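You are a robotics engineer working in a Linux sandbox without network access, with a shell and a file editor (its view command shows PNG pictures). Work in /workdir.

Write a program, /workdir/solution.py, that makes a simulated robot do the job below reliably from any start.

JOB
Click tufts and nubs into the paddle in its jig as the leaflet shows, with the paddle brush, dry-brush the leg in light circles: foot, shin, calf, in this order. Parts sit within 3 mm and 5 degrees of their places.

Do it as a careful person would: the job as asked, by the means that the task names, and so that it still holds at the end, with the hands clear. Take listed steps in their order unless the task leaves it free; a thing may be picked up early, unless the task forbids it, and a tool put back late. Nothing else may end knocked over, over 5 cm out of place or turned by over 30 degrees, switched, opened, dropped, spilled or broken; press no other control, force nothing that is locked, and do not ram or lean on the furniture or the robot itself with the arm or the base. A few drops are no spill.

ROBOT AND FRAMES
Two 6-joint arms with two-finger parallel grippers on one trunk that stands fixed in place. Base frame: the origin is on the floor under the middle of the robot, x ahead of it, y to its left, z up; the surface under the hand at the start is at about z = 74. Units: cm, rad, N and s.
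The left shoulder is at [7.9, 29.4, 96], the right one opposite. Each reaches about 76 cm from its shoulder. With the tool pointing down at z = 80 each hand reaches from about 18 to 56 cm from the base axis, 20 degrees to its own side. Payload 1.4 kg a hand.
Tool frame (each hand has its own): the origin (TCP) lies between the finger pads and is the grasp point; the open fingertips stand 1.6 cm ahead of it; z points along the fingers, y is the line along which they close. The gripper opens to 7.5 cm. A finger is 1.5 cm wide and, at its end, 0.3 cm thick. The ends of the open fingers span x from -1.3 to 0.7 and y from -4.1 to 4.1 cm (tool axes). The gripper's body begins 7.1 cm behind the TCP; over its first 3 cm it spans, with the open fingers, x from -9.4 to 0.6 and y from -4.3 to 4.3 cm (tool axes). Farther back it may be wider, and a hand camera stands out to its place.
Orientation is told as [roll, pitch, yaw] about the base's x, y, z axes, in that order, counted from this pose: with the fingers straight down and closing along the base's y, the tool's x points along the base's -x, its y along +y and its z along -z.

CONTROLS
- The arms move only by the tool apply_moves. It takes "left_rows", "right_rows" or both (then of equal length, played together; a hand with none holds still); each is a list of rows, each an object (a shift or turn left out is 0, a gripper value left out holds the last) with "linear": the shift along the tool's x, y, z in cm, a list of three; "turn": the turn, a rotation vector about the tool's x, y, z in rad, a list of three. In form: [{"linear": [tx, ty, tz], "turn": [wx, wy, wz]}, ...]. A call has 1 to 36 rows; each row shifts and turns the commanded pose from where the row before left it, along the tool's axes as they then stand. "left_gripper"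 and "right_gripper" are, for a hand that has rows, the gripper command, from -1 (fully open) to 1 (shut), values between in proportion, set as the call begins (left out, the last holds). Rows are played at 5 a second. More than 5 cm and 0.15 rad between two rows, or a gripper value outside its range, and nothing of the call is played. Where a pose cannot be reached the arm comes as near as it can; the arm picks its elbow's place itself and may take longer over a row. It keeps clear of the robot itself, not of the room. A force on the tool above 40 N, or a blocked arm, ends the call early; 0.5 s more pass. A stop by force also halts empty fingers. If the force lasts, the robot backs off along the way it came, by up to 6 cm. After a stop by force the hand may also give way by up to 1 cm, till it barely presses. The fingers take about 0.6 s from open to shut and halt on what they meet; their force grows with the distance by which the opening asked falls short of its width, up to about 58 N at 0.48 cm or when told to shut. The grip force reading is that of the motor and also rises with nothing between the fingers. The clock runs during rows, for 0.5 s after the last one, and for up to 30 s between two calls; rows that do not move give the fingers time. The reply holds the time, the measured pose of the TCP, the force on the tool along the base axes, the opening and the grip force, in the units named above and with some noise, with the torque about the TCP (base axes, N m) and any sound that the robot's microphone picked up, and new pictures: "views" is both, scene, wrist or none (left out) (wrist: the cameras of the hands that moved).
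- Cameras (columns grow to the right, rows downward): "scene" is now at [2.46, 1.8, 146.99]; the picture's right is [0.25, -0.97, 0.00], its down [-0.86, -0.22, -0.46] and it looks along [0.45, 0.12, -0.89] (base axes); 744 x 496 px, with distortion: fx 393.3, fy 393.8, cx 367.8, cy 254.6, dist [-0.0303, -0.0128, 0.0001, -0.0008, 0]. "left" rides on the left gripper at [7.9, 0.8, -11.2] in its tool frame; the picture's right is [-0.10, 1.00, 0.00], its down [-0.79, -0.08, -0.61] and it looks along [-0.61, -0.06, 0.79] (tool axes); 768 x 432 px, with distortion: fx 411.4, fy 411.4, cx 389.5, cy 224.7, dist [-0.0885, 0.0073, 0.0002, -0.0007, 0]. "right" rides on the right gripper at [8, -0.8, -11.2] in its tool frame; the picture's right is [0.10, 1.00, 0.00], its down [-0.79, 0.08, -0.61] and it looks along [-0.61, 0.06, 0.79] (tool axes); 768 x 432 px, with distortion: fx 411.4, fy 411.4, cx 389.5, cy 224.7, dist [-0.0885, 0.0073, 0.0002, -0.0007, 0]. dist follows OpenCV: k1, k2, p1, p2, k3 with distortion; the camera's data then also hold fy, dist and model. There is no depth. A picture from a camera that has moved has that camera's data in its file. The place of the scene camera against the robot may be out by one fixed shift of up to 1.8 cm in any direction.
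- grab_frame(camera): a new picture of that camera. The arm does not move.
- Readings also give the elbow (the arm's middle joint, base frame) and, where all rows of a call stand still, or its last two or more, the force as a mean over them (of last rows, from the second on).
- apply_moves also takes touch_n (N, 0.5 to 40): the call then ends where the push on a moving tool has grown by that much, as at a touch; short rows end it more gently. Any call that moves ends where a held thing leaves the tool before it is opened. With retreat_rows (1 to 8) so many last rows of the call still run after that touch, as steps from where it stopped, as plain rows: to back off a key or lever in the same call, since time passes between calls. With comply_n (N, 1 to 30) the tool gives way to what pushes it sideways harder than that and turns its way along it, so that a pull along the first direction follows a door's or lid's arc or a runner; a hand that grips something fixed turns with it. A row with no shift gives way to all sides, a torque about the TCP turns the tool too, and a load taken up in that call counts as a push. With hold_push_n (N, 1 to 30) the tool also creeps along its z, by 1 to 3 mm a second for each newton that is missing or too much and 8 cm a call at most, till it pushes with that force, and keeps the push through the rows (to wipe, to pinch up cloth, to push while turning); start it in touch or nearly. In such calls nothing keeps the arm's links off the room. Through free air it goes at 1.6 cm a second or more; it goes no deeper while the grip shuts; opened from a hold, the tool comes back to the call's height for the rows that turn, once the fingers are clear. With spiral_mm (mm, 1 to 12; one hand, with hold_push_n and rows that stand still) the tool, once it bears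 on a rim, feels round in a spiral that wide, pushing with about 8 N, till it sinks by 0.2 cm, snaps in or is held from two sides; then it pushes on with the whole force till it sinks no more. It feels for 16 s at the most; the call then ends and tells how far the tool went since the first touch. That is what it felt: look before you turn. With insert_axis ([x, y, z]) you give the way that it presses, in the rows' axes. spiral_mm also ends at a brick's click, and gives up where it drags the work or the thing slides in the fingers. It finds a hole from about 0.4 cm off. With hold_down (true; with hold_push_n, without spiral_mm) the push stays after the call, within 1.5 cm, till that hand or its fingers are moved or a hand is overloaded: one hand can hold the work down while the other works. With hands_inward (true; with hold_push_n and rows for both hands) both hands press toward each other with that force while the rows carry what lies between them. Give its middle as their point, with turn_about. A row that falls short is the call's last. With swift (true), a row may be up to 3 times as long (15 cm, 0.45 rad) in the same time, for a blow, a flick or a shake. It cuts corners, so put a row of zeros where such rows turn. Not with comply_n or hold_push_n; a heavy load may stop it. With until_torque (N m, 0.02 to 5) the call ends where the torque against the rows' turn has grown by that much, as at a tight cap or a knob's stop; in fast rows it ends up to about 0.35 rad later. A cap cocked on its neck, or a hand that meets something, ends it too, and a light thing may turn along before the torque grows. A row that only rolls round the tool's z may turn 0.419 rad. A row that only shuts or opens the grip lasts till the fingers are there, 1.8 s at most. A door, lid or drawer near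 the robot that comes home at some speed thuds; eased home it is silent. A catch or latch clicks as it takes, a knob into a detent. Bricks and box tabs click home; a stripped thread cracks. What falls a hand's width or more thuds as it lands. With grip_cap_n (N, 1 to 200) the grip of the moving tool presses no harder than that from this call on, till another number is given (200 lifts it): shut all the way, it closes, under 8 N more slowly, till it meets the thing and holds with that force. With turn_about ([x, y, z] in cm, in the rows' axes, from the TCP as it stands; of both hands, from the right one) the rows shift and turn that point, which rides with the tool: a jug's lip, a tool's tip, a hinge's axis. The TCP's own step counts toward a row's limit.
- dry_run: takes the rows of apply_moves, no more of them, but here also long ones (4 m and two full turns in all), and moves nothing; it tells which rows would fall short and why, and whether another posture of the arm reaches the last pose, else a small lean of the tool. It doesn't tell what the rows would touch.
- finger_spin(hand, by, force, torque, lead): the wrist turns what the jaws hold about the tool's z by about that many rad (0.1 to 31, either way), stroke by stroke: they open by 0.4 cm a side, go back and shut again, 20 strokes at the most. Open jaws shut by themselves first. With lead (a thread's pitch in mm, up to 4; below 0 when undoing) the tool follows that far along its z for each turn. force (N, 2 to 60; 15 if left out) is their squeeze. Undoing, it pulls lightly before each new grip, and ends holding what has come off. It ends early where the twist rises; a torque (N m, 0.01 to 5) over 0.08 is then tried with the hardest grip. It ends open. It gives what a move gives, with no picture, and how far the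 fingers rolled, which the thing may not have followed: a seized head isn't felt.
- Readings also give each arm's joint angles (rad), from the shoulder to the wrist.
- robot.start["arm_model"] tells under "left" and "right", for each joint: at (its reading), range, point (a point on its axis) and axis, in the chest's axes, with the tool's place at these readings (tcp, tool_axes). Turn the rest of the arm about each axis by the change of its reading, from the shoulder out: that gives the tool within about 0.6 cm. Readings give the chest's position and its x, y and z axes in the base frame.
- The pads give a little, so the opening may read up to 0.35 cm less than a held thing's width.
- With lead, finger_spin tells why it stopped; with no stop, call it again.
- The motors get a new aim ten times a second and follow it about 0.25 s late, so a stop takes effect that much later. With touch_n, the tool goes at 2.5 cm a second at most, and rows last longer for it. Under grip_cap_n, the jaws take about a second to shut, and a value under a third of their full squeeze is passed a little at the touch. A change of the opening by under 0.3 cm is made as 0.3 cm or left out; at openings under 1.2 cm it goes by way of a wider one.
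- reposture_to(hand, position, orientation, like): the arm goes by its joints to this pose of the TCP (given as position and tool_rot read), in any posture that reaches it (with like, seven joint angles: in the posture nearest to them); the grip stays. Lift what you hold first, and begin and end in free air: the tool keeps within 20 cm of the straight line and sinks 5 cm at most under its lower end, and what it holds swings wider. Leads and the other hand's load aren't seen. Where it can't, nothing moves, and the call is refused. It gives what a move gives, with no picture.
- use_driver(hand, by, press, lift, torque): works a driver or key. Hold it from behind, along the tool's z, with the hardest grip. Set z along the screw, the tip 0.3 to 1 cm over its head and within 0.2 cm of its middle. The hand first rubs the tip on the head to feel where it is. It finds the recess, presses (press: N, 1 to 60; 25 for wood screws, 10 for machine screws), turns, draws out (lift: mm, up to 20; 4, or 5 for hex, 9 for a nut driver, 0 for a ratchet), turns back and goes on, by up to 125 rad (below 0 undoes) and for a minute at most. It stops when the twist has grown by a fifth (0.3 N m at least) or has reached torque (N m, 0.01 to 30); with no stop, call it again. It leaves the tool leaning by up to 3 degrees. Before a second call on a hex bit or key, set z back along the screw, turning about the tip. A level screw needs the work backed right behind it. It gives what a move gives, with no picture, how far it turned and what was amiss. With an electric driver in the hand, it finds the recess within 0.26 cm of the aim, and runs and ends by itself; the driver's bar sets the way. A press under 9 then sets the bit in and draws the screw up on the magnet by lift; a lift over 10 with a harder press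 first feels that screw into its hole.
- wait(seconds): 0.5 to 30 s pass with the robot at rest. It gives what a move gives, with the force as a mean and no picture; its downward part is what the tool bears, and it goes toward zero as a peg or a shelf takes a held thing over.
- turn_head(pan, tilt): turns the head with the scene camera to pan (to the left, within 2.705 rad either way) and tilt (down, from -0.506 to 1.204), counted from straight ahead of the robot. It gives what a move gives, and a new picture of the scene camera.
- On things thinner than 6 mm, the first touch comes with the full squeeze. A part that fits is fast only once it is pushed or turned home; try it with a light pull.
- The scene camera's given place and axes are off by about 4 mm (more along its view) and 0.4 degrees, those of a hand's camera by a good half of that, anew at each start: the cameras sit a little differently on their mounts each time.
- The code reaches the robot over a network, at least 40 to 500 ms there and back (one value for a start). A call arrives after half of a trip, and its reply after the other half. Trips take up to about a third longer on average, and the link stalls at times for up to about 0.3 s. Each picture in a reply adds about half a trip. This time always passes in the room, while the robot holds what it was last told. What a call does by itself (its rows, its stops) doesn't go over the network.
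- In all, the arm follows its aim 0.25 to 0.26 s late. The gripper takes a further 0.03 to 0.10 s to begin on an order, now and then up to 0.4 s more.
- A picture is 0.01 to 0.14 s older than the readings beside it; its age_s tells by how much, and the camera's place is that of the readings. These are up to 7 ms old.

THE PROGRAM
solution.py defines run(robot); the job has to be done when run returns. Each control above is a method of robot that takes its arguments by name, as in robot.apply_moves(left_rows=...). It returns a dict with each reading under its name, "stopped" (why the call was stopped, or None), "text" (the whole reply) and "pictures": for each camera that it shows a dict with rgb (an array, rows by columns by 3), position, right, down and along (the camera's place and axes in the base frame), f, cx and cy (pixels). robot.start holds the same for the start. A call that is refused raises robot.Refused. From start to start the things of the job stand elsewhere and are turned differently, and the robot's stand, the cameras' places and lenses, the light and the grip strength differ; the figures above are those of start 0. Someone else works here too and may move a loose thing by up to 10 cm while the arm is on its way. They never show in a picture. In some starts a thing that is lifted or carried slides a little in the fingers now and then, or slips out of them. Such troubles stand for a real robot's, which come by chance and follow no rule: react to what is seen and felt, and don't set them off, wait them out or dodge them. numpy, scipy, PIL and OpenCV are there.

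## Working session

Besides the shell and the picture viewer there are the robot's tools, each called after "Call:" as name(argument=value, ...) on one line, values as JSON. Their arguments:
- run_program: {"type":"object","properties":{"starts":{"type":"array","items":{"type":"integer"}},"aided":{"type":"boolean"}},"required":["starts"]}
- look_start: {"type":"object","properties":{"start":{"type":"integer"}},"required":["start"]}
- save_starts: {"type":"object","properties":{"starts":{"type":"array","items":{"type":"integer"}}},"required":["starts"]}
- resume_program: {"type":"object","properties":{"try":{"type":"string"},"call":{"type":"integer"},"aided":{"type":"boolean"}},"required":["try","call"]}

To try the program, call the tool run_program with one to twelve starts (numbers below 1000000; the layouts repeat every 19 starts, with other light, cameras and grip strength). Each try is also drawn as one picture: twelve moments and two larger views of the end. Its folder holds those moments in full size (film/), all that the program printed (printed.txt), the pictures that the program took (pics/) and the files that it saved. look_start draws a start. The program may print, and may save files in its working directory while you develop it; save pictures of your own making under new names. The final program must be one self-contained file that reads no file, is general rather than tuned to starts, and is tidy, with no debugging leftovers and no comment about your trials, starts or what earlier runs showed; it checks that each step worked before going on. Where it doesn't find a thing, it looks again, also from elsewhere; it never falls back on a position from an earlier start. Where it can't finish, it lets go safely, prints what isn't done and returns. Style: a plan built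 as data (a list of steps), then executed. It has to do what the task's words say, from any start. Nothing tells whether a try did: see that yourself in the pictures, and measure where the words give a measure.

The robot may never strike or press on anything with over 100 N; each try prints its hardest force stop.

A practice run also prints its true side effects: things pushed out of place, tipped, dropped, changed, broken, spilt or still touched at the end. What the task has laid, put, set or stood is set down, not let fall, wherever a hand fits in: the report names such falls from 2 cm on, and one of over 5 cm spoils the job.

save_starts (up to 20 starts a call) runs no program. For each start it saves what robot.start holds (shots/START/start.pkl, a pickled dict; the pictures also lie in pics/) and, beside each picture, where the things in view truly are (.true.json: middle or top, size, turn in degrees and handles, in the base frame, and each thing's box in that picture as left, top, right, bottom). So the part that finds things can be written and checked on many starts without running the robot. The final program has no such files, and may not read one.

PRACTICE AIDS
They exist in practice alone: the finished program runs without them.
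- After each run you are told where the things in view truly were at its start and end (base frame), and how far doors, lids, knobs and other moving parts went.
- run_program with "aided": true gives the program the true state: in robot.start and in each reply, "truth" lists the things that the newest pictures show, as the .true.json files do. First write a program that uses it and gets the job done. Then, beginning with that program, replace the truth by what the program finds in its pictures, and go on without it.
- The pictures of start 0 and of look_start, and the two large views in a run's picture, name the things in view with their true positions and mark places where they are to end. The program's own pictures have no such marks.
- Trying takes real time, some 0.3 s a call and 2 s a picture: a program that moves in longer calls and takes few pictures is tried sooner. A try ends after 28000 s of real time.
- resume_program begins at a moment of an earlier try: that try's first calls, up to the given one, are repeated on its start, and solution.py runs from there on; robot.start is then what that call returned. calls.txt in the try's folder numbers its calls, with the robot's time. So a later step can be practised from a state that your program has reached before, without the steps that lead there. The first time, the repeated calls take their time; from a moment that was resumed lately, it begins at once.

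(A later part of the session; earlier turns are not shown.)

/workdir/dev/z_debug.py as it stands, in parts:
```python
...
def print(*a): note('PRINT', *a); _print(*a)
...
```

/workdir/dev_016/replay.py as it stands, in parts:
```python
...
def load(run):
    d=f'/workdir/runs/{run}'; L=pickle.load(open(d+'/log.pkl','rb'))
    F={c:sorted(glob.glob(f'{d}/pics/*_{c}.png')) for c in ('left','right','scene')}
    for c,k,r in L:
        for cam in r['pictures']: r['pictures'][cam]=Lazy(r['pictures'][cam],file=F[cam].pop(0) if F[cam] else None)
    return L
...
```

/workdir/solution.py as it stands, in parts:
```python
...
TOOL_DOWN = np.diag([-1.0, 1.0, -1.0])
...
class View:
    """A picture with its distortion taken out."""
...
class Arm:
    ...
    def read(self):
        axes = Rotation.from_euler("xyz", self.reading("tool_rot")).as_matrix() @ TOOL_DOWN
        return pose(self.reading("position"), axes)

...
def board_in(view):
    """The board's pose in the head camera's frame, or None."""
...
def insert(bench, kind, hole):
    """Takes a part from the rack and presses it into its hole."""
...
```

Call:
run_program(starts=[0,1,2,8], aided=true)

```text
start 0: the program ran to its end; ended at 305 s after 153 calls; force stops 1, the hardest at 42 N; side effects: none; picture: runs/018_start0/film.png
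truly, at the start (base frame, cm): massage nub middle [32.0, -7.2, 77.2], turned -90.0 degrees; massage nub middle [39.5, -12.7, 77.2], turned -90.0 degrees; massage nub middle [47.0, 3.8, 77.2], turned -90.0 degrees; pale bristle tuft middle [32.0, 3.8, 77.5], turned -90.0 degrees; dark bristle tuft middle [39.5, -1.7, 77.5], turned -90.0 degrees; pale bristle tuft middle [47.0, -12.7, 77.5], turned -90.0 degrees; dark bristle tuft middle [32.0, -12.7, 77.5], turned -90.0 degrees; pale bristle tuft middle [39.5, -7.2, 77.5], turned -90.0 degrees; dark bristle tuft middle [47.0, -7.2, 77.5], turned -90.0 degrees; pale bristle tuft middle [47.0, -1.7, 77.5], turned -90.0 degrees; dark bristle tuft middle [32.0, -1.7, 77.5], turned -90.0 degrees; pale bristle tuft middle [39.5, 3.8, 77.5], turned -90.0 degrees; paddle brush middle [39.3, 15.3, 77.4], turned -90.0 degrees; practice leg middle [39.5, 44.3, 77.3], turned -90.0 degrees; brush work board middle [39.5, 23.8, 75.7], turned -90.0 degrees; purple face cloth middle [30.3, -36.5, 76.8], its own corners [[32.5, -25.3, 74.3], [36.1, -37.0, 74.5], [26.8, -48.0, 74.3], [36.6, -34.8, 78.6]], 21% lying open
truly, at the end (base frame, cm): massage nub middle [32.0, -7.2, 77.2], turned -90.0 degrees; massage nub middle [39.5, -12.7, 77.2], turned -90.0 degrees; massage nub middle [47.0, 3.8, 77.2], turned -90.0 degrees; pale bristle tuft middle [36.5, -1.6, 77.4], turned -41.0 degrees; dark bristle tuft middle [39.5, -1.7, 77.5], turned -90.0 degrees; pale bristle tuft middle [47.0, -12.7, 77.5], turned -90.0 degrees; dark bristle tuft middle [32.0, -12.7, 77.5], turned -90.0 degrees; pale bristle tuft middle [39.5, -7.2, 77.5], turned -90.0 degrees; dark bristle tuft middle [47.0, -7.2, 77.5], turned -90.0 degrees; pale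 bristle tuft middle [47.0, -1.7, 77.5], turned -90.0 degrees; dark bristle tuft middle [32.0, -1.7, 77.5], turned -90.0 degrees; pale bristle tuft middle [39.5, 3.8, 77.5], turned -90.0 degrees; paddle brush middle [39.7, 15.4, 77.4], turned -91.0 degrees; practice leg middle [39.5, 44.3, 77.3], turned -90.0 degrees; purple face cloth middle [30.3, -36.5, 76.8], its own corners [[32.5, -25.3, 74.3], [36.1, -37.0, 74.5], [26.8, -48.0, 74.3], [36.6, -34.8, 78.6]], 21% lying open; rose soap pack middle [27.5, -59.5, 75.4], turned -87.0 degrees
Mishap while trying to click a pale part into the tip hole: test drop.
Mishap while trying to click a pale part into the tip hole: the peg doesn't find its hole.
Mishap while trying to click a pale part into the tip hole: the peg doesn't find its hole.
Mishap while trying to click a pale part into the tip hole: stopped in row 3 (left hand): the force on the tool passed its limit at 42 N (the readings are from after the stop).
Not done: click a pale part into the tip hole; click a nub part into the middle far hole; click a dark part into the first right hole; take the hands away.

start 1: the program ran to its end; ended at 256 s after 108 calls; force stops 0; side effects: none; picture: runs/018_start1/film.png
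truly, at the start (base frame, cm): massage nub middle [42.0, -2.2, 77.2], turned -90.0 degrees; massage nub middle [49.5, -7.7, 77.2], turned -90.0 degrees; massage nub middle [57.0, 8.8, 77.2], turned -90.0 degrees; pale bristle tuft middle [42.0, 8.8, 77.5], turned -90.0 degrees; dark bristle tuft middle [49.5, 3.3, 77.5], turned -90.0 degrees; pale bristle tuft middle [57.0, -7.7, 77.5], turned -90.0 degrees; dark bristle tuft middle [42.0, -7.7, 77.5], turned -90.0 degrees; pale bristle tuft middle [49.5, -2.2, 77.5], turned -90.0 degrees; dark bristle tuft middle [57.0, -2.2, 77.5], turned -90.0 degrees; pale bristle tuft middle [57.0, 3.3, 77.5], turned -90.0 degrees; dark bristle tuft middle [42.0, 3.3, 77.5], turned -90.0 degrees; pale bristle tuft middle [49.5, 8.8, 77.5], turned -90.0 degrees; paddle brush middle [49.3, 20.3, 77.4], turned -90.0 degrees; practice leg middle [49.5, 49.3, 77.3], turned -90.0 degrees; brush work board middle [49.5, 28.8, 75.7], turned -90.0 degrees; purple face cloth middle [40.2, -31.6, 76.8], its own corners [[42.5, -20.3, 74.3], [46.1, -32.0, 74.5], [36.8, -43.0, 74.3], [46.6, -29.8, 78.6]], 21% lying open
truly, at the end (base frame, cm): massage nub middle [42.0, -2.2, 77.2], turned -89.0 degrees; massage nub middle [49.5, -7.7, 77.2], turned -90.0 degrees; massage nub middle [57.0, 8.8, 77.2], turned -90.0 degrees; pale bristle tuft middle [42.0, 8.8, 77.5], turned -90.0 degrees; dark bristle tuft middle [49.5, 3.3, 77.5], turned -90.0 degrees; pale bristle tuft middle [57.0, -7.7, 77.5], turned -90.0 degrees; dark bristle tuft middle [42.0, -7.7, 77.5], turned -90.0 degrees; pale bristle tuft middle [49.5, -2.2, 77.5], turned -90.0 degrees; dark bristle tuft middle [57.0, -2.2, 77.5], turned -90.0 degrees; pale bristle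 tuft middle [61.0, 20.3, 78.9], turned 81.0 degrees; dark bristle tuft middle [42.0, 3.3, 77.5], turned -90.0 degrees; pale bristle tuft middle [49.5, 8.8, 77.5], turned -90.0 degrees; paddle brush middle [48.8, 20.2, 77.4], turned -89.0 degrees; practice leg middle [49.5, 49.3, 77.3], turned -90.0 degrees; rose soap pack middle [37.5, -54.5, 75.4], turned -87.0 degrees; purple face cloth middle [40.2, -31.6, 76.8], its own corners [[42.5, -20.3, 74.3], [46.1, -32.0, 74.5], [36.8, -43.0, 74.3], [46.6, -29.8, 78.6]], 21% lying open
Mishap while trying to click a pale part into the tip hole: test drop.
Mishap while trying to click a pale part into the tip hole: the part is not where it was.
Mishap while trying to click a pale part into the tip hole: no hand gets at the part.
Mishap while trying to click a pale part into the tip hole: a part doesn't click home.
Not done: click a pale part into the tip hole; click a nub part into the middle far hole; click a dark part into the first right hole; take the hands away.

start 2: the program ran to its end; ended at 385 s after 185 calls; force stops 0; side effects: none; picture: runs/018_start2/film.png
truly, at the start (base frame, cm): massage nub middle [42.0, -17.2, 77.2], turned -90.0 degrees; massage nub middle [49.5, -22.7, 77.2], turned -90.0 degrees; massage nub middle [57.0, -6.2, 77.2], turned -90.0 degrees; pale bristle tuft middle [42.0, -6.2, 77.5], turned -90.0 degrees; dark bristle tuft middle [49.5, -11.7, 77.5], turned -90.0 degrees; pale bristle tuft middle [57.0, -22.7, 77.5], turned -90.0 degrees; dark bristle tuft middle [42.0, -22.7, 77.5], turned -90.0 degrees; pale bristle tuft middle [49.5, -17.2, 77.5], turned -90.0 degrees; dark bristle tuft middle [57.0, -17.2, 77.5], turned -90.0 degrees; pale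 bristle tuft middle [57.0, -11.7, 77.5], turned -90.0 degrees; dark bristle tuft middle [42.0, -11.7, 77.5], turned -90.0 degrees; pale bristle tuft middle [49.5, -6.2, 77.5], turned -90.0 degrees; paddle brush middle [49.3, 5.3, 77.4], turned -90.0 degrees; practice leg middle [49.5, 34.3, 77.3], turned -90.0 degrees; purple face cloth middle [40.3, -46.5, 76.8], its own corners [[42.5, -35.3, 74.3], [46.1, -47.0, 74.5], [36.8, -57.9, 74.3], [46.6, -44.8, 78.6]], 21% lying open; brush work board middle [49.5, 13.8, 75.7], turned -90.0 degrees
truly, at the end (base frame, cm): massage nub middle [58.7, 5.3, 78.8], turned -1.0 degrees; massage nub middle [49.5, -22.7, 77.2], turned -90.0 degrees; massage nub middle [57.0, -6.2, 77.2], turned -90.0 degrees; pale bristle tuft middle [61.4, 5.5, 79.1], turned 41.0 degrees; dark bristle tuft middle [47.7, -11.5, 78.2], turned -90.0 degrees; pale bristle tuft middle [57.0, -22.7, 77.5], turned -90.0 degrees; dark bristle tuft middle [42.0, -22.7, 77.5], turned -90.0 degrees; pale bristle tuft middle [49.5, -17.2, 77.5], turned -90.0 degrees; dark bristle tuft middle [57.0, -17.2, 77.5], turned -90.0 degrees; pale bristle tuft middle [57.0, -11.7, 77.5], turned -90.0 degrees; dark bristle tuft middle [60.2, 3.6, 79.1], turned -64.0 degrees; pale bristle tuft middle [49.5, -6.2, 77.5], turned -90.0 degrees; paddle brush middle [49.6, 4.4, 77.4], turned -85.0 degrees; practice leg middle [49.5, 34.3, 77.3], turned -90.0 degrees; purple face cloth middle [40.3, -46.5, 76.8], its own corners [[42.5, -35.3, 74.3], [46.1, -47.0, 74.5], [36.8, -57.9, 74.3], [46.6, -44.8, 78.6]], 21% lying open; rose soap pack middle [37.5, -69.5, 75.4], turned -87.0 degrees
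Mishap while trying to click a pale part into the tip hole: test drop.
Mishap while trying to click a nub part into the middle far hole: stopped in row 2 (left hand): the held thing left the tool.
Mishap while trying to click a nub part into the middle far hole: stopped in row 1 (left hand): the held thing left the tool.
Mishap while trying to click a dark part into the first right hole: test drop.
Done.

start 8: the program ran to its end; ended at 167 s after 88 calls; force stops 0; side effects: none; picture: runs/018_start8/film.png
truly, at the start (base frame, cm): massage nub middle [37.0, 2.8, 77.2], turned -90.0 degrees; massage nub middle [44.5, -2.7, 77.2], turned -90.0 degrees; massage nub middle [52.0, 13.8, 77.2], turned -90.0 degrees; pale bristle tuft middle [37.0, 13.8, 77.5], turned -90.0 degrees; dark bristle tuft middle [44.5, 8.3, 77.5], turned -90.0 degrees; pale bristle tuft middle [52.0, -2.7, 77.5], turned -90.0 degrees; dark bristle tuft middle [37.0, -2.7, 77.5], turned -90.0 degrees; pale bristle tuft middle [44.5, 2.8, 77.5], turned -90.0 degrees; dark bristle tuft middle [52.0, 2.8, 77.5], turned -90.0 degrees; pale bristle tuft middle [52.0, 8.3, 77.5], turned -90.0 degrees; dark bristle tuft middle [37.0, 8.3, 77.5], turned -90.0 degrees; pale bristle tuft middle [44.5, 13.8, 77.5], turned -90.0 degrees; paddle brush middle [44.3, 25.3, 77.4], turned -90.0 degrees; practice leg middle [44.5, 54.3, 77.3], turned -90.0 degrees; rose soap pack middle [32.5, -49.5, 75.4], turned -87.0 degrees; brush work board middle [44.5, 33.8, 75.7], turned -90.0 degrees
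truly, at the end (base frame, cm): massage nub middle [37.0, 2.8, 77.2], turned -90.0 degrees; massage nub middle [44.5, -2.7, 77.2], turned -90.0 degrees; massage nub middle [52.0, 13.8, 77.2], turned -90.0 degrees; pale bristle tuft middle [61.9, 25.0, 74.8], turned -89.0 degrees; dark bristle tuft middle [44.5, 8.3, 77.5], turned -90.0 degrees; pale bristle tuft middle [52.0, -2.7, 77.5], turned -90.0 degrees; dark bristle tuft middle [37.0, -2.7, 77.5], turned -90.0 degrees; pale bristle tuft middle [44.5, 2.8, 77.5], turned -90.0 degrees; dark bristle tuft middle [52.0, 2.8, 77.5], turned -90.0 degrees; pale bristle tuft middle [52.0, 8.3, 77.5], turned -90.0 degrees; dark bristle tuft middle [37.0, 8.3, 77.5], turned -90.0 degrees; pale bristle tuft middle [44.5, 13.8, 77.5], turned -90.0 degrees; paddle brush middle [43.7, 25.0, 77.4], turned -87.0 degrees; practice leg middle [44.5, 54.3, 77.3], turned -90.0 degrees; rose soap pack middle [32.5, -49.5, 75.4], turned -87.0 degrees; foot cream pot middle [32.0, -60.8, 75.9], turned -80.0 degrees
Mishap while trying to click a pale part into the tip hole: test drop.
Mishap while trying to click a pale part into the tip hole: the hand camera doesn't find the board.
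Mishap while trying to click a pale part into the tip hole: the head camera doesn't find what it looks for.
Mishap while trying to click a pale part into the tip hole: the head camera doesn't find what it looks for.
Not done: click a pale part into the tip hole; click a nub part into the middle far hole; click a dark part into the first right hole; take the hands away.
```

```bash
cd /workdir; cat > dev/k.py <<'E'
"""key events of a run: k.py RUN [from [to]] ; -v adds part fits/misses/forces"""
import sys,re
v='-v' in sys.argv; A=[a for a in sys.argv[1:] if a!='-v']; lo=int(A[1]) if len(A)>1 else 0; hi=int(A[2]) if len(A)>2 else 9999; n=0; out=''
for l in open(f'/workdir/runs/{A[0]}/notes.txt'):
    s=l.strip(); m=re.match(r'#(\d+) p\d+ t\S+ +(.*)',s)
    if m: n=int(m[1])
    if not lo<=n<=hi: continue
    if m:
        if v or 'heard' in s or 'reach' in s: out+='\n#%d %s'%(n,m[2].replace('open ','o')[:110])
    elif s.startswith('fix'):
        if v and 'tip' not in out[out.rfind('\n'):]: out+=' '+re.sub(r'fix (\[.*?\]) \[.*?\]',r'fix\1',s)
    elif s.startswith(('miss','part')):
        if v: out+=' '+re.sub(r' paddle.*','',s)
    elif s.startswith('SIGHT'): out+=' S'+''.join(re.findall(r'\[.*?\]',s)[:2])
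    elif s.startswith(('PRINT','==','PICK','INSERT','STOW','LAY','FIND','PRESS','TAKE','LET')): out+='\n%d %s'%(n,re.sub('Mishap while trying to .*?:','',s)[:130])
    else: out+=' '+s[:150]
print(re.sub(r'(?<![\d.])0\.','.',out))
E
for s in 0 1 2 8; do echo "--- $s"; python3 dev/k.py 018_start$s 8; done
```

```text
--- 0

9 == click a pale part into the tip hole
9 PICK left pale [-14.30 -11.50 75.90] [.00 .28 1.80]
16 PRINT  test drop. RECOVER
20 == click a pale part into the tip hole
20 FIND_PART S[-14.44 -11.86 77.40][-9.00 23.59 79.95] S[-13.61 -12.64 77.30][-30.79 -16.37 74.80] FOUND [-13.72 -12.65 77.28] [-.66 .75 -.01] TRUE pale bristle tuft [.45 -.04 .03] 88
22 PICK right pale [-12.63 -13.89 77.30] [1.35 -.60 1.80 .20]
30 STOW
30 INSERT 76.6 [-15.12 -12.31 79.61] [-.69 .75]
#31 R35 o1.65 F[.6, -1.1, 1.5] right hand out of reach, approached as far as the arm can: row 34 (row 34: the arm
#32 R5 o1.65 F[-.1, -1.3, 1.3] right hand out of reach, approached as far as the arm can: row 1 (row 1: the arm w
#33 R5 o1.65 F[-.1, .6, 1.6] right hand out of reach, approached as far as the arm can: row 1 (row 1: the arm wo
#34 R6 o1.65 F[.2, -.2, 1.0] right hand out of reach, approached as far as the arm can: row 1 (row 1: the arm wo
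#35 R6 o1.65 F[.2, -.6, .4] right hand out of reach, approached as far as the arm can: row 1 (row 1: the arm wo
#36 R6 o1.65 F[.7, -.2, .5] right hand out of reach, approached as far as the arm can: row 1 (row 1: the arm wo
#37 R6 o1.65 F[-.5, -.1, .9] right hand out of reach, approached as far as the arm can: row 1 (row 1: the arm w
#38 R6 o1.65 F[.3, -1.0, .8] right hand out of reach, approached as far as the arm can: row 1 (row 1: the arm wo
#39 R14 o1.65 F[.1, -.6, 1.2] right hand out of reach, approached as far as the arm can: row 1 (row 1: the arm w
#40 R5 o1.65 F[.4, -.6, 2.2] right hand out of reach, approached as far as the arm can: row 1 (row 1: the arm wo
#41 R5 o1.65 F[.0, -1.9, 1.3] right hand out of reach, approached as far as the arm can: row 1 (row 1: the arm wo
#42 R6 o1.65 F[-.1, -.1, .7] right hand out of reach, approached as far as the arm can: row 1 (row 1: the arm w
#43 R6 o1.65 F[-.5, -.5, .9] right hand out of reach, approached as far as the arm can: row 1 (row 1: the arm w
#44 R6 o1.65 F[.1, -1.5, .8] right hand out of reach, approached as far as the arm can: row 1 (row 1: the arm wo
#45 R6 o1.65 F[-.3, -1.1, .6] right hand out of reach, approached as far as the arm can: row 1 (row 1: the arm w
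#46 R6 o1.65 F[.1, -1.0, 1.2] right hand out of reach, approached as far as the arm can: row 1 (row 1: the arm wo
#47 R14 o1.65 F[.0, -.5, .9] right hand out of reach, approached as far as the arm can: row 1 (row 1: the arm w
#48 R5 o1.65 F[.4, -1.0, .9] right hand out of reach, approached as far as the arm can: row 1 (row 1: the arm wo
#49 R5 o1.65 F[.2, .5, .7] right hand out of reach, approached as far as the arm can: row 1 (row 1: the arm wou
#50 R6 o1.65 F[-.4, -.9, .3] right hand out of reach, approached as far as the arm can: row 1 (row 1: the arm w
#51 R6 o1.65 F[.8, -1.7, 1.7] right hand out of reach, approached as far as the arm can: row 1 (row 1: the arm wo
#52 R6 o1.65 F[-.2, -.9, .6] right hand out of reach, approached as far as the arm can: row 1 (row 1: the arm w
#53 R6 o1.65 F[.0, -.9, .6] right hand out of reach, approached as far as the arm can: row 1 (row 1: the arm wo
#54 R6 o1.65 F[.2, .1, -.2] right hand out of reach, approached as far as the arm can: row 1 (row 1: the arm wo
#55 R14 o1.65 F[-.3, -.9, -.3] right hand out of reach, approached as far as the arm can: row 1 (row 1: the arm
#56 R5 o1.65 F[-.6, -1.3, .4] right hand out of reach, approached as far as the arm can: row 1 (row 1: the arm w
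#57 R5 o1.65 F[.2, -1.1, -.1] right hand out of reach, approached as far as the arm can: row 1 (row 1: the arm w
#58 R5 o1.65 F[.0, .4, 1.1] right hand out of reach, approached as far as the arm can: row 1 (row 1: the arm wou
#59 R6 o1.65 F[-.5, -1.0, .7] right hand out of reach, approached as far as the arm can: row 1 (row 1: the arm w
#60 R6 o1.65 F[-1.1, -.1, .0] right hand out of reach, approached as far as the arm can: row 1 (row 1: the arm w
#61 R6 o1.65 F[.5, -.5, -.2] right hand out of reach, approached as far as the arm can: row 1 (row 1: the arm w
#62 R6 o1.65 F[.5, .3, .9] right hand out of reach, approached as far as the arm can: row 1 (row 1: the arm wou
#63 R14 o1.65 F[-.1, .5, -.2] right hand out of reach, approached as far as the arm can: row 1 (row 1: the arm 
#64 R5 o1.65 F[-.2, -.8, -.1] right hand out of reach, approached as far as the arm can: row 1 (row 1: the arm 
#65 R5 o1.65 F[.1, -.1, -.2] right hand out of reach, approached as far as the arm can: row 1 (row 1: the arm w
#66 R6 o1.65 F[.2, .3, .8] right hand out of reach, approached as far as the arm can: row 1 (row 1: the arm wou
#67 R6 o1.65 F[.3, -.8, .9] right hand out of reach, approached as far as the arm can: row 1 (row 1: the arm wo
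#68 R6 o1.65 F[-.5, -1.1, -.1] right hand out of reach, approached as far as the arm can: row 1 (row 1: the arm 
#69 R6 o1.65 F[-.7, -.6, .9] right hand out of reach, approached as far as the arm can: row 1 (row 1: the arm w
#70 R6 o1.65 F[.8, .3, .2] right hand out of reach, approached as far as the arm can: row 1 (row 1: the arm wou
#71 R14 o1.65 F[-.2, -.2, 1.0] right hand out of reach, approached as far as the arm can: row 2 (row 2: the arm 
71 PRINT  the peg doesn't find its hole. RECOVER
75 == click a pale part into the tip hole
75 STOW
75 INSERT 76.6 [-15.18 -11.88 79.67] [-.71 .75]
#76 R21 o1.65 F[.5, .2, 1.9] right hand out of reach, approached as far as the arm can: row 20 (row 20: the arm 
#77 R5 o1.65 F[.5, -.4, 2.2] right hand out of reach, approached as far as the arm can: row 1 (row 1: the arm wo
#78 R6 o1.65 F[.0, -.5, 2.4] right hand out of reach, approached as far as the arm can: row 1 (row 1: the arm wo
#79 R6 o1.65 F[.7, .4, 1.9] right hand out of reach, approached as far as the arm can: row 1 (row 1: the arm wou
#80 R6 o1.65 F[.5, -.7, 1.4] right hand out of reach, approached as far as the arm can: row 1 (row 1: the arm wo
#81 R6 o1.65 F[.1, -.4, 1.0] right hand out of reach, approached as far as the arm can: row 1 (row 1: the arm wo
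#82 R6 o1.65 F[.2, -.6, 1.5] right hand out of reach, approached as far as the arm can: row 1 (row 1: the arm wo
#83 R16 o1.65 F[.1, -.1, 1.9] right hand out of reach, approached as far as the arm can: row 1 (row 1: the arm w
#84 R5 o1.65 F[.3, -.7, .9] right hand out of reach, approached as far as the arm can: row 1 (row 1: the arm wo
#85 R6 o1.65 F[.6, -.2, 1.5] right hand out of reach, approached as far as the arm can: row 1 (row 1: the arm wo
#86 R6 o1.65 F[-.6, .3, 1.9] right hand out of reach, approached as far as the arm can: row 1 (row 1: the arm wo
#87 R6 o1.65 F[.5, -.5, 1.3] right hand out of reach, approached as far as the arm can: row 1 (row 1: the arm wo
#88 R6 o1.65 F[.2, -.8, .0] right hand out of reach, approached as far as the arm can: row 1 (row 1: the arm wo
#89 R16 o1.65 F[-.1, -1.5, 1.6] right hand out of reach, approached as far as the arm can: row 1 (row 1: the arm 
#90 R5 o1.65 F[-.3, -.1, 1.4] right hand out of reach, approached as far as the arm can: row 1 (row 1: the arm w
#91 R6 o1.65 F[.1, -.2, .3] right hand out of reach, approached as far as the arm can: row 1 (row 1: the arm wo
#92 R6 o1.65 F[.5, -.1, .9] right hand out of reach, approached as far as the arm can: row 1 (row 1: the arm wo
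#93 R6 o1.65 F[-.4, -.2, 1.6] right hand out of reach, approached as far as the arm can: row 1 (row 1: the arm w
#94 R6 o1.65 F[-.7, -.6, .3] right hand out of reach, approached as far as the arm can: row 1 (row 1: the arm w
#95 R6 o1.65 F[.1, -1.1, .5] right hand out of reach, approached as far as the arm can: row 1 (row 1: the arm wo
#96 R6 o1.65 F[.8, -.8, .2] right hand out of reach, approached as far as the arm can: row 1 (row 1: the arm wo
#97 R16 o1.65 F[-.6, -.2, .4] right hand out of reach, approached as far as the arm can: row 1 (row 1: the arm 
#98 R5 o1.65 F[-.3, .5, .6] right hand out of reach, approached as far as the arm can: row 1 (row 1: the arm wo
#99 R6 o1.65 F[.3, -.4, -.4] right hand out of reach, approached as far as the arm can: row 1 (row 1: the arm w
#100 R6 o1.65 F[-.1, -1.1, 1.3] right hand out of reach, approached as far as the arm can: row 1 (row 1: the arm w
#101 R6 o1.65 F[-.9, -.9, 1.2] right hand out of reach, approached as far as the arm can: row 1 (row 1: the arm w
#102 R6 o1.65 F[-.7, -.3, .3] right hand out of reach, approached as far as the arm can: row 1 (row 1: the arm w
#103 R6 o1.65 F[-.6, .1, .2] right hand out of reach, approached as far as the arm can: row 1 (row 1: the arm wo
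#104 R16 o1.65 F[-.4, -.4, .6] right hand out of reach, approached as far as the arm can: row 1 (row 1: the arm 
#105 R5 o1.65 F[-.4, -1.3, .8] right hand out of reach, approached as far as the arm can: row 1 (row 1: the arm w
#106 R6 o1.65 F[-.2, -.2, .4] right hand out of reach, approached as far as the arm can: row 1 (row 1: the arm w
#107 R6 o1.65 F[-.2, .7, .7] right hand out of reach, approached as far as the arm can: row 1 (row 1: the arm wo
#108 R6 o1.65 F[-.6, -.2, 2.0] right hand out of reach, approached as far as the arm can: row 1 (row 1: the arm w
#109 R6 o1.65 F[.8, -.1, .1] right hand out of reach, approached as far as the arm can: row 1 (row 1: the arm wo
#110 R6 o1.65 F[.4, .3, .1] right hand out of reach, approached as far as the arm can: row 1 (row 1: the arm wou
#111 R6 o1.65 F[.9, .5, .4] right hand out of reach, approached as far as the arm can: row 1 (row 1: the arm wou
#112 R16 o1.65 F[.0, .0, 1.0] right hand out of reach, approached as far as the arm can: row 3 (row 3: the arm wo
112 PRINT  the peg doesn't find its hole. RECOVER
116 == click a pale part into the tip hole
116 STOW
116 INSERT 76.6 [-14.10 -12.39 79.68] [.72 .75]
123 FIND_PART S[-14.07 -11.60 77.40][-8.97 23.33 79.95] S[-13.08 -13.05 77.30][-30.80 -16.80 74.80] FOUND [-14.69 -11.16 78.11] [-.04 .04 1.00] TRUE pale bristle tuft [.86 -.56 -.78] 0
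126 PICK left pale [-14.62 -11.22 76.46] [.00 .28 1.80]
129 INSERT 78.2 [4.91 .06 81.23] [.01 .22]
145 PRINT  stopped in row 3 (left hand): the force on the tool passed its limit at 42 N (the readings are from after the stop).
145 LET_GO RECOVER
153 PRINT Not done: click a pale part into the tip hole; click a nub part into the middle far hole; click a dark part into the first r
--- 1

9 == click a pale part into the tip hole
9 PICK left pale [.70 -17.00 75.90] [.00 .43 1.80]
16 PRINT  test drop. RECOVER
20 == click a pale part into the tip hole
20 FIND_PART S[-.01 -16.44 77.30][-8.89 23.40 79.95] S[.24 -16.48 77.40][5.76 -.20 79.00] FOUND [.06 -16.35 77.48] [-.89 .46 .06] TRUE pale bristle tuft [.88 -.24 -.03] 82
22 PICK left pale [1.52 -17.10 77.38] [.01 .45 1.80 .20]
26 LAY_DOWN
31 FIND_PART S[-10.60 -19.84 77.30][-8.94 23.63 79.95] S[-10.12 -20.05 77.30][-26.70 -29.28 74.80] FOUND [-10.03 -19.51 77.32] [-.88 -.48 .00] TRUE pale bristle tuft [.83 .18 .09] 87
34 PICK left pale [-8.59 -18.71 77.32] [-1.97 -.60 1.80 .20]
38 STOW
38 INSERT 76.6 [.55 -16.59 79.42] [-.71 .75]
45 FIND_PART S[2.05 -17.04 77.30][-8.89 23.40 79.95] S[3.56 -18.63 76.20][.67 -2.70 79.00] FOUND [.47 -2.48 79.00] [.67 -.75 -.00] TRUE massage nub [1.00 -9.02 -1.96] 0
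48 PICK left pale [-.63 -1.24 79.00] [-.60 .30 1.80 .20]
50 PRINT  the part is not where it was. RECOVER
55 == click a pale part into the tip hole
55 FIND_PART S[2.04 -17.04 77.30][-9.48 13.41 79.95] S[3.56 -18.65 76.20] FOUND [3.97 -18.25 76.15] [.68 .73 -.03] TRUE pale bristle tuft [-2.51 1.15 1.16] 0
57 PRINT  no hand gets at the part. RECOVER
62 == click a pale part into the tip hole
62 FIND_PART S[2.04 -17.04 77.30][-8.88 23.40 79.95] S[3.54 -18.65 76.20][6.11 -1.03 79.00] FOUND [1.32 -17.42 77.01] [-.04 .03 1.00] TRUE pale bristle tuft [.13 .31 .31] 0
64 PICK left pale [1.38 -17.48 75.36] [.00 .43 1.80]
67 INSERT 78.2 [4.66 .09 81.19] [.01 .37]
81 PRESS_HOME
92 PRESS_HOME
103 PRINT  a part doesn't click home.
103 LET_GO RECOVER
108 PRINT Not done: click a pale part into the tip hole; click a nub part into the middle far hole; click a dark part into the first r
--- 2

9 == click a pale part into the tip hole
9 PICK left pale [-14.30 -11.50 75.90] [.00 .58 1.80]
18 PRINT  test drop. RECOVER
22 == click a pale part into the tip hole
22 FIND_PART S[-9.81 -13.10 77.30][-8.89 24.32 79.95] S[-9.28 -12.99 77.30][-9.44 23.44 79.95] FOUND [-10.45 -12.81 77.36] [.93 -.36 .04] TRUE pale bristle tuft [-.59 .07 .25] 87
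24 PICK left pale [-11.99 -12.21 77.30] [.39 .45 1.80 .20]
29 LAY_DOWN
34 FIND_PART S[-10.12 -15.09 77.30][-8.83 24.12 79.95] S[-9.80 -14.93 77.30][-9.66 23.39 79.95] FOUND [-10.87 -14.64 77.40] [.83 -.55 .07] TRUE pale bristle tuft [-.48 .11 .19] 87
37 PICK right pale [-12.24 -13.73 77.29] [-1.05 .10 1.80 .20]
41 LAY_DOWN
47 FIND_PART S[-10.73 -13.84 77.30][-8.83 24.12 79.95] S[-10.56 -13.44 77.30][-9.54 23.07 79.95] FOUND [-10.56 -14.24 77.38] [-.58 .82 .04] TRUE pale bristle tuft [-.34 -.13 .25] 87
50 PICK right pale [-9.61 -15.59 77.30] [1.67 -.60 1.80 .20]
54 STOW
54 INSERT 76.6 [-14.73 -11.34 79.73] [-.71 .75]
61 FIND_PART S[-13.45 -11.61 77.30][-8.82 24.12 79.95] S[-12.75 -10.43 77.30][-29.53 -2.71 74.80] FOUND [-14.64 -11.81 78.11] [-.06 -.03 1.00] TRUE pale bristle tuft [-.05 .15 -.37] 0
64 PICK left pale [-14.54 -11.76 76.46] [-.00 .55 1.80]
69 INSERT 78.2 [4.15 .50 81.00] [.04 .54]
80 PRESS_HOME
91 PRESS_HOME
#98 L12 o.00 F[5.9, -2.8, 11.7] heard: snap
101 == click a nub part into the middle far hole
101 PICK left nub [-14.30 -22.50 75.90] [.00 .52 1.40]
107 PRINT  stopped in row 2 (left hand): the held thing left the tool. RECOVER
108 PRINT  stopped in row 1 (left hand): the held thing left the tool. RECOVER
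112 == click a nub part into the middle far hole
112 FIND_PART S[-15.99 -22.65 77.30] S[-15.72 -22.47 77.30] FOUND [-15.61 -22.49 77.42] [.92 .39 .07] TRUE massage nub [-1.04 -.27 .93] 0
114 PICK right nub [-16.81 -23.00 77.33] [.08 .10 1.40 .20]
119 LAY_DOWN
124 FIND_PART S[-10.14 -26.02 77.30] S[-9.20 -25.53 77.30] FOUND [-10.18 -25.86 77.80] [.04 .01 1.00] TRUE massage nub [-.73 -.30 .55] 0
127 PICK right nub [-10.24 -25.87 76.50] [-.00 .70 1.40]
130 INSERT 78.2 [1.98 -.69 79.99] [-.04 .75]
144 PRESS_HOME
#151 L10 o.00 F[-6.4, 3.6, 22.3] heard: snap
154 == click a dark part into the first right hole
154 PICK left dark [-6.80 -17.00 75.90] [-.00 .55 1.80]
161 PRINT  test drop. RECOVER
165 == click a dark part into the first right hole
165 FIND_PART S[-8.37 -16.99 77.30][-28.99 -28.83 74.80] S[-7.61 -16.19 77.30][-2.31 -20.06 77.30] FOUND [-8.49 -16.74 78.15] [-.01 .02 1.00] TRUE dark bristle tuft [-.14 -.09 .23] 0
167 PICK left dark [-14.30 -17.00 75.90] [-.00 .55 1.80]
173 INSERT 78.2 [3.15 -1.30 81.45] [.00 .55]
#181 L11 o1.58 F[-3.6, 1.5, 23.0] heard: snap
184 == take the hands away
185 PRINT Done.
--- 8

9 == click a pale part into the tip hole
9 PICK left pale [-14.30 -11.50 75.90] [.00 .28 1.80]
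16 PRINT  test drop. RECOVER
20 == click a pale part into the tip hole
20 FIND_PART S[-13.04 -5.18 76.20][-9.04 24.84 79.95] S[-12.60 -5.12 76.20][-19.44 -1.73 77.35] FOUND [-12.43 -4.61 76.23] [-.73 -.68 .02] TRUE pale bristle tuft [-.37 -.05 .08] 87
22 PICK left pale [-11.22 -3.48 76.21] [1.07 .75 1.80 .20]
26 STOW
26 INSERT 76.6 [-14.00 -11.38 79.30] [1.39 -.60]
33 FIND_PART S[-13.89 -11.47 77.40][-8.80 24.17 79.95] S[-12.71 -12.54 77.30][-26.85 -21.45 74.80] FOUND [-14.85 -11.27 78.11] [-.03 .02 1.00] TRUE pale bristle tuft [.10 -.43 -.51] 0
36 PICK left pale [-14.80 -11.31 76.46] [.00 .28 1.80]
39 INSERT 78.2 [4.84 .06 81.32] [.00 .24] LOOK FAILED .46 LOOK FAILED .0
60 PRINT  the hand camera doesn't find the board. RECOVER
71 PRINT  the head camera doesn't find what it looks for. RECOVER
80 PRINT  the head camera doesn't find what it looks for.
80 LET_GO RECOVER
88 PRINT Not done: click a pale part into the tip hole; click a nub part into the middle far hole; click a dark part into the first r
```

```bash
cd /workdir; sed -i "s/if v or 'heard' in s or 'reach' in s:/if v or 'heard' in s or ('reach' in s and 'reach' not in out[-130:]):/" dev/k.py; grep -h "out of reach" runs/018_start0/notes.txt | sed -n '1p;3p' | cut -c50-250; grep -h "out of reach" runs/016*/notes.txt | cut -c1-250; python3 dev/k.py 018_start2 105 109 -v | cut -c1-250; python3 dev/k.py 018_start8 54 62 -v | cut -c1-250; python3 - <<'E'
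import sys; sys.path.insert(0,'/workdir/dev'); from replay import *
G={}; exec(open('/workdir/solution.py').read(),G); globals().update({k:v for k,v in G.items() if k[0]!='_' and k!='print'})
L=load('018_start0'); r=L[33][2]; R=Rotation.from_euler('xyz',r['right_tool_rot']).as_matrix()@TOOL_DOWN; print(r['right_position'],r['right_joint angles'],r['right_elbow'],[np.array(r['right_position'])-d*R[:,2] for d in (20,25)])
m=L[0][2]['arm_model']['right']; print((np.array(m['point'])-m['tcp'])@np.array(m['tool_axes']).T)
L=load('018_start8'); P=[r['pictures']['scene'] for c,k,r in L if 'scene' in r['pictures']]
f=View.fit
def g(*a,**k): x=f(*a,**k); print({n:round(float(s),2) for n,s in x.by_name.items()}); return x
View.fit=g
board_in(View(P[-1])); board_in(View(P[1]))
E
```

```text
right hand out of reach, approached as far as the arm can: row 34 (row 34: the arm would meet the robot's body; short by 1.0 cm and 0.0 rad)
ight hand out of reach, approached as far as the arm can: row 1 (row 1: the arm would meet the robot's body; short by 0.6 cm and 0.017 rad)
  #231 p189 t558.0  R14 open 5.02 F[0.4, 0.0, -3.2] right hand out of reach, approached as far as the arm can: row 5 (row 5: the arm would meet the robot's body; short by 2.7 cm and 0.122 rad)

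#105 L2 o1.18 F[4.0, -2.7, 5.5] fix[-.13 -.04 -.01] tip [-14.29 -22.53 77.24] sup .85 part nub .46 [-.01 .00 -.00 -.31 -.15 .01]
#106 L7 o1.18 F[.0, 2.4, -2.2]
#107 L2 o.00 F[-1.0, 2.7, -.2] stopped in row 2 (left hand): the held thing left the tool; the commanded pose is 
107 PRINT  stopped in row 2 (left hand): the held thing left the tool. RECOVER
#108 L6 o.00 F[-.7, 1.8, .3] stopped in row 1 (left hand): the held thing left the tool; the commanded pose is n
108 PRINT  stopped in row 1 (left hand): the held thing left the tool. RECOVER
#109 L6 o.00 F[-1.5, -.1, -1.0]

#54 L8 o1.60 F[.7, -1.2, 10.7]
#55 L11 o1.60 F[6.3, -2.3, 14.4]
#56 L15 o1.60 F[2.0, -1.1, 9.4]
#57 L6 o1.60 F[-.7, .2, -1.5]
#58 L1 o2.10 F[7.3, -.6, -.8]
#59 L7 o2.10 F[-1.9, -.2, -1.5] LOOK FAILED .46
#60 L2 o2.10 F[-3.4, .1, -1.9] LOOK FAILED .0
60 PRINT  the hand camera doesn't find the board. RECOVER
#61 L1 o3.10 F[-.1, -.3, .2]
#62 L6 o3.10 F[6.1, -.7, 1.3]
[30.39, 3.69, 84.27] [1.08, 0.356, 0.0, 2.096, 0.122, 2.082, 0.724] [11.3, -20.09, 120.8] [array([17.33, 0.03, 98.97]), array([14.06, -0.89, 102.64])]
[[25.82 -18.27 6.36]
 [24.07 -17.23 2.29]
 [24.07 -17.23 2.29]
 [17.11 -13.12 -22.84]
 [-4.41 -0.03 -24.03]
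 [-7.77 2.05 -16.63]
 [-4.39 0.00 -13.10]]
{'rest': 0.5, 'pin': 0.18, 'hole': 1.0, 'handle': 0.54, 'rack': 0.94, 'cord': 0.37, 'jig': 0.69, 'socket': 0.86, 'paddle': 0.94}
{'rest': 0.5, 'pin': 0.18, 'hole': 1.0, 'handle': 0.54, 'rack': 0.94, 'cord': 0.35, 'jig': 0.71, 'socket': 0.84, 'paddle': 0.94}
{'rest': 1.0, 'pin': 0.89, 'hole': 1.0, 'handle': 0.92, 'rack': 0.98, 'cord': 1.0, 'jig': 0.98, 'socket': 0.93, 'paddle': 0.82}
{'rest': 1.0, 'pin': 0.89, 'hole': 1.0, 'handle': 0.92, 'rack': 0.99, 'cord': 1.0, 'jig': 0.95, 'socket': 0.92, 'paddle': 0.86}
```

```bash
cd /workdir; python3 dev/replay.py 3 0.55 full 018_start8:59,25,29,30 018_start2:114,57 >/dev/null
```

```text
Traceback (most recent call last):
  File "/workdir/dev/replay.py", line 45, in <module>
    replay(run,max(c),hook=lambda i,G: i in c and ims.append(draw(G,G['_B'][0],None,sc,crop)))
    ~~~~~~^^^^^^^^^^^^^^^^^^^^^^^^^^^^^^^^^^^^^^^^^^^^^^^^^^^^^^^^^^^^^^^^^^^^^^^^^^^^^^^^^^^^
  File "/workdir/dev/replay.py", line 27, in replay
    try: G['run'](R); hook and hook(R.i,G)
                               ~~~~^^^^^^^
  File "/workdir/dev/replay.py", line 45, in <lambda>
    replay(run,max(c),hook=lambda i,G: i in c and ims.append(draw(G,G['_B'][0],None,sc,crop)))
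                                                             ~~~~^^^^^^^^^^^^^^^^^^^^^^^^^^^
  File "/workdir/dev/replay.py", line 32, in draw
    v=b.view; scene=G['placed'](solids or sum(b.layers(),[]),G['inverse'](b.viewer.camera))
                                              ~~~~~~~~^^
  File "/workdir/runs/018_start2/solution.py", line 646, in layers
    eye = arm.camera[:3, 3]
          ^^^^^^^^^^
AttributeError: 'NoneType' object has no attribute 'camera'
```

View /workdir/v/a.png

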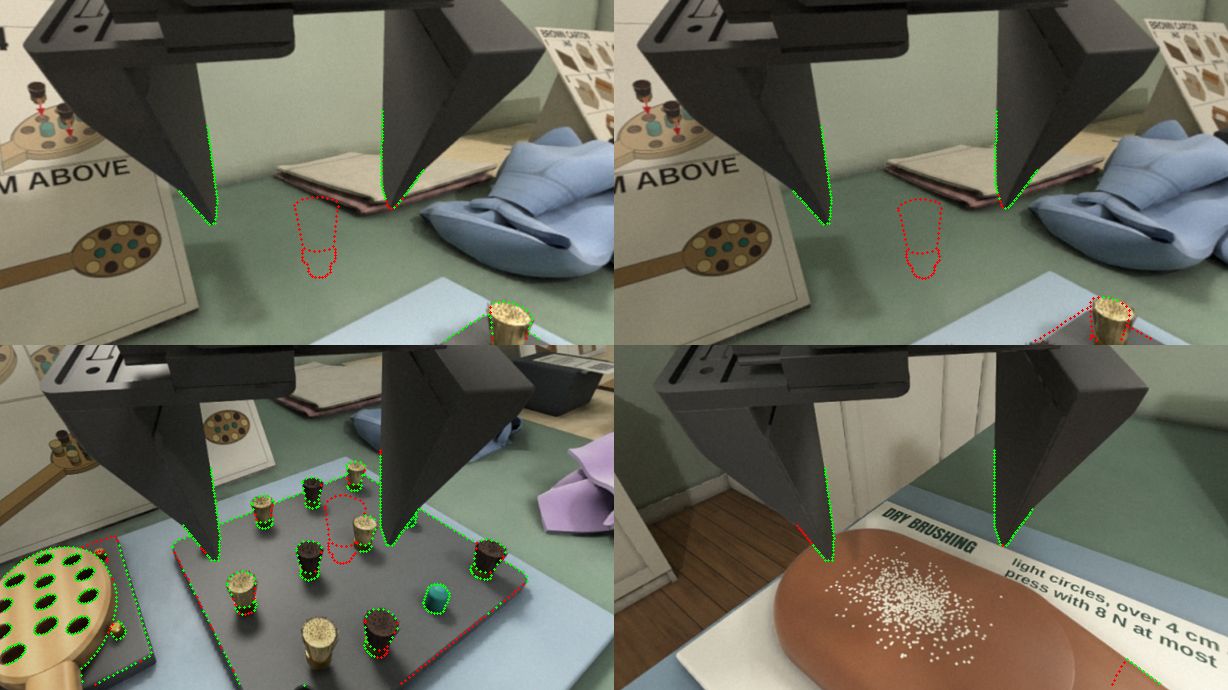

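```bash
cd /workdir; python3 dev/replay.py 3 0.55 full 018_start8:59,25,29 018_start2:57,115,117 >/dev/null && echo ok
```

```text
ok
```

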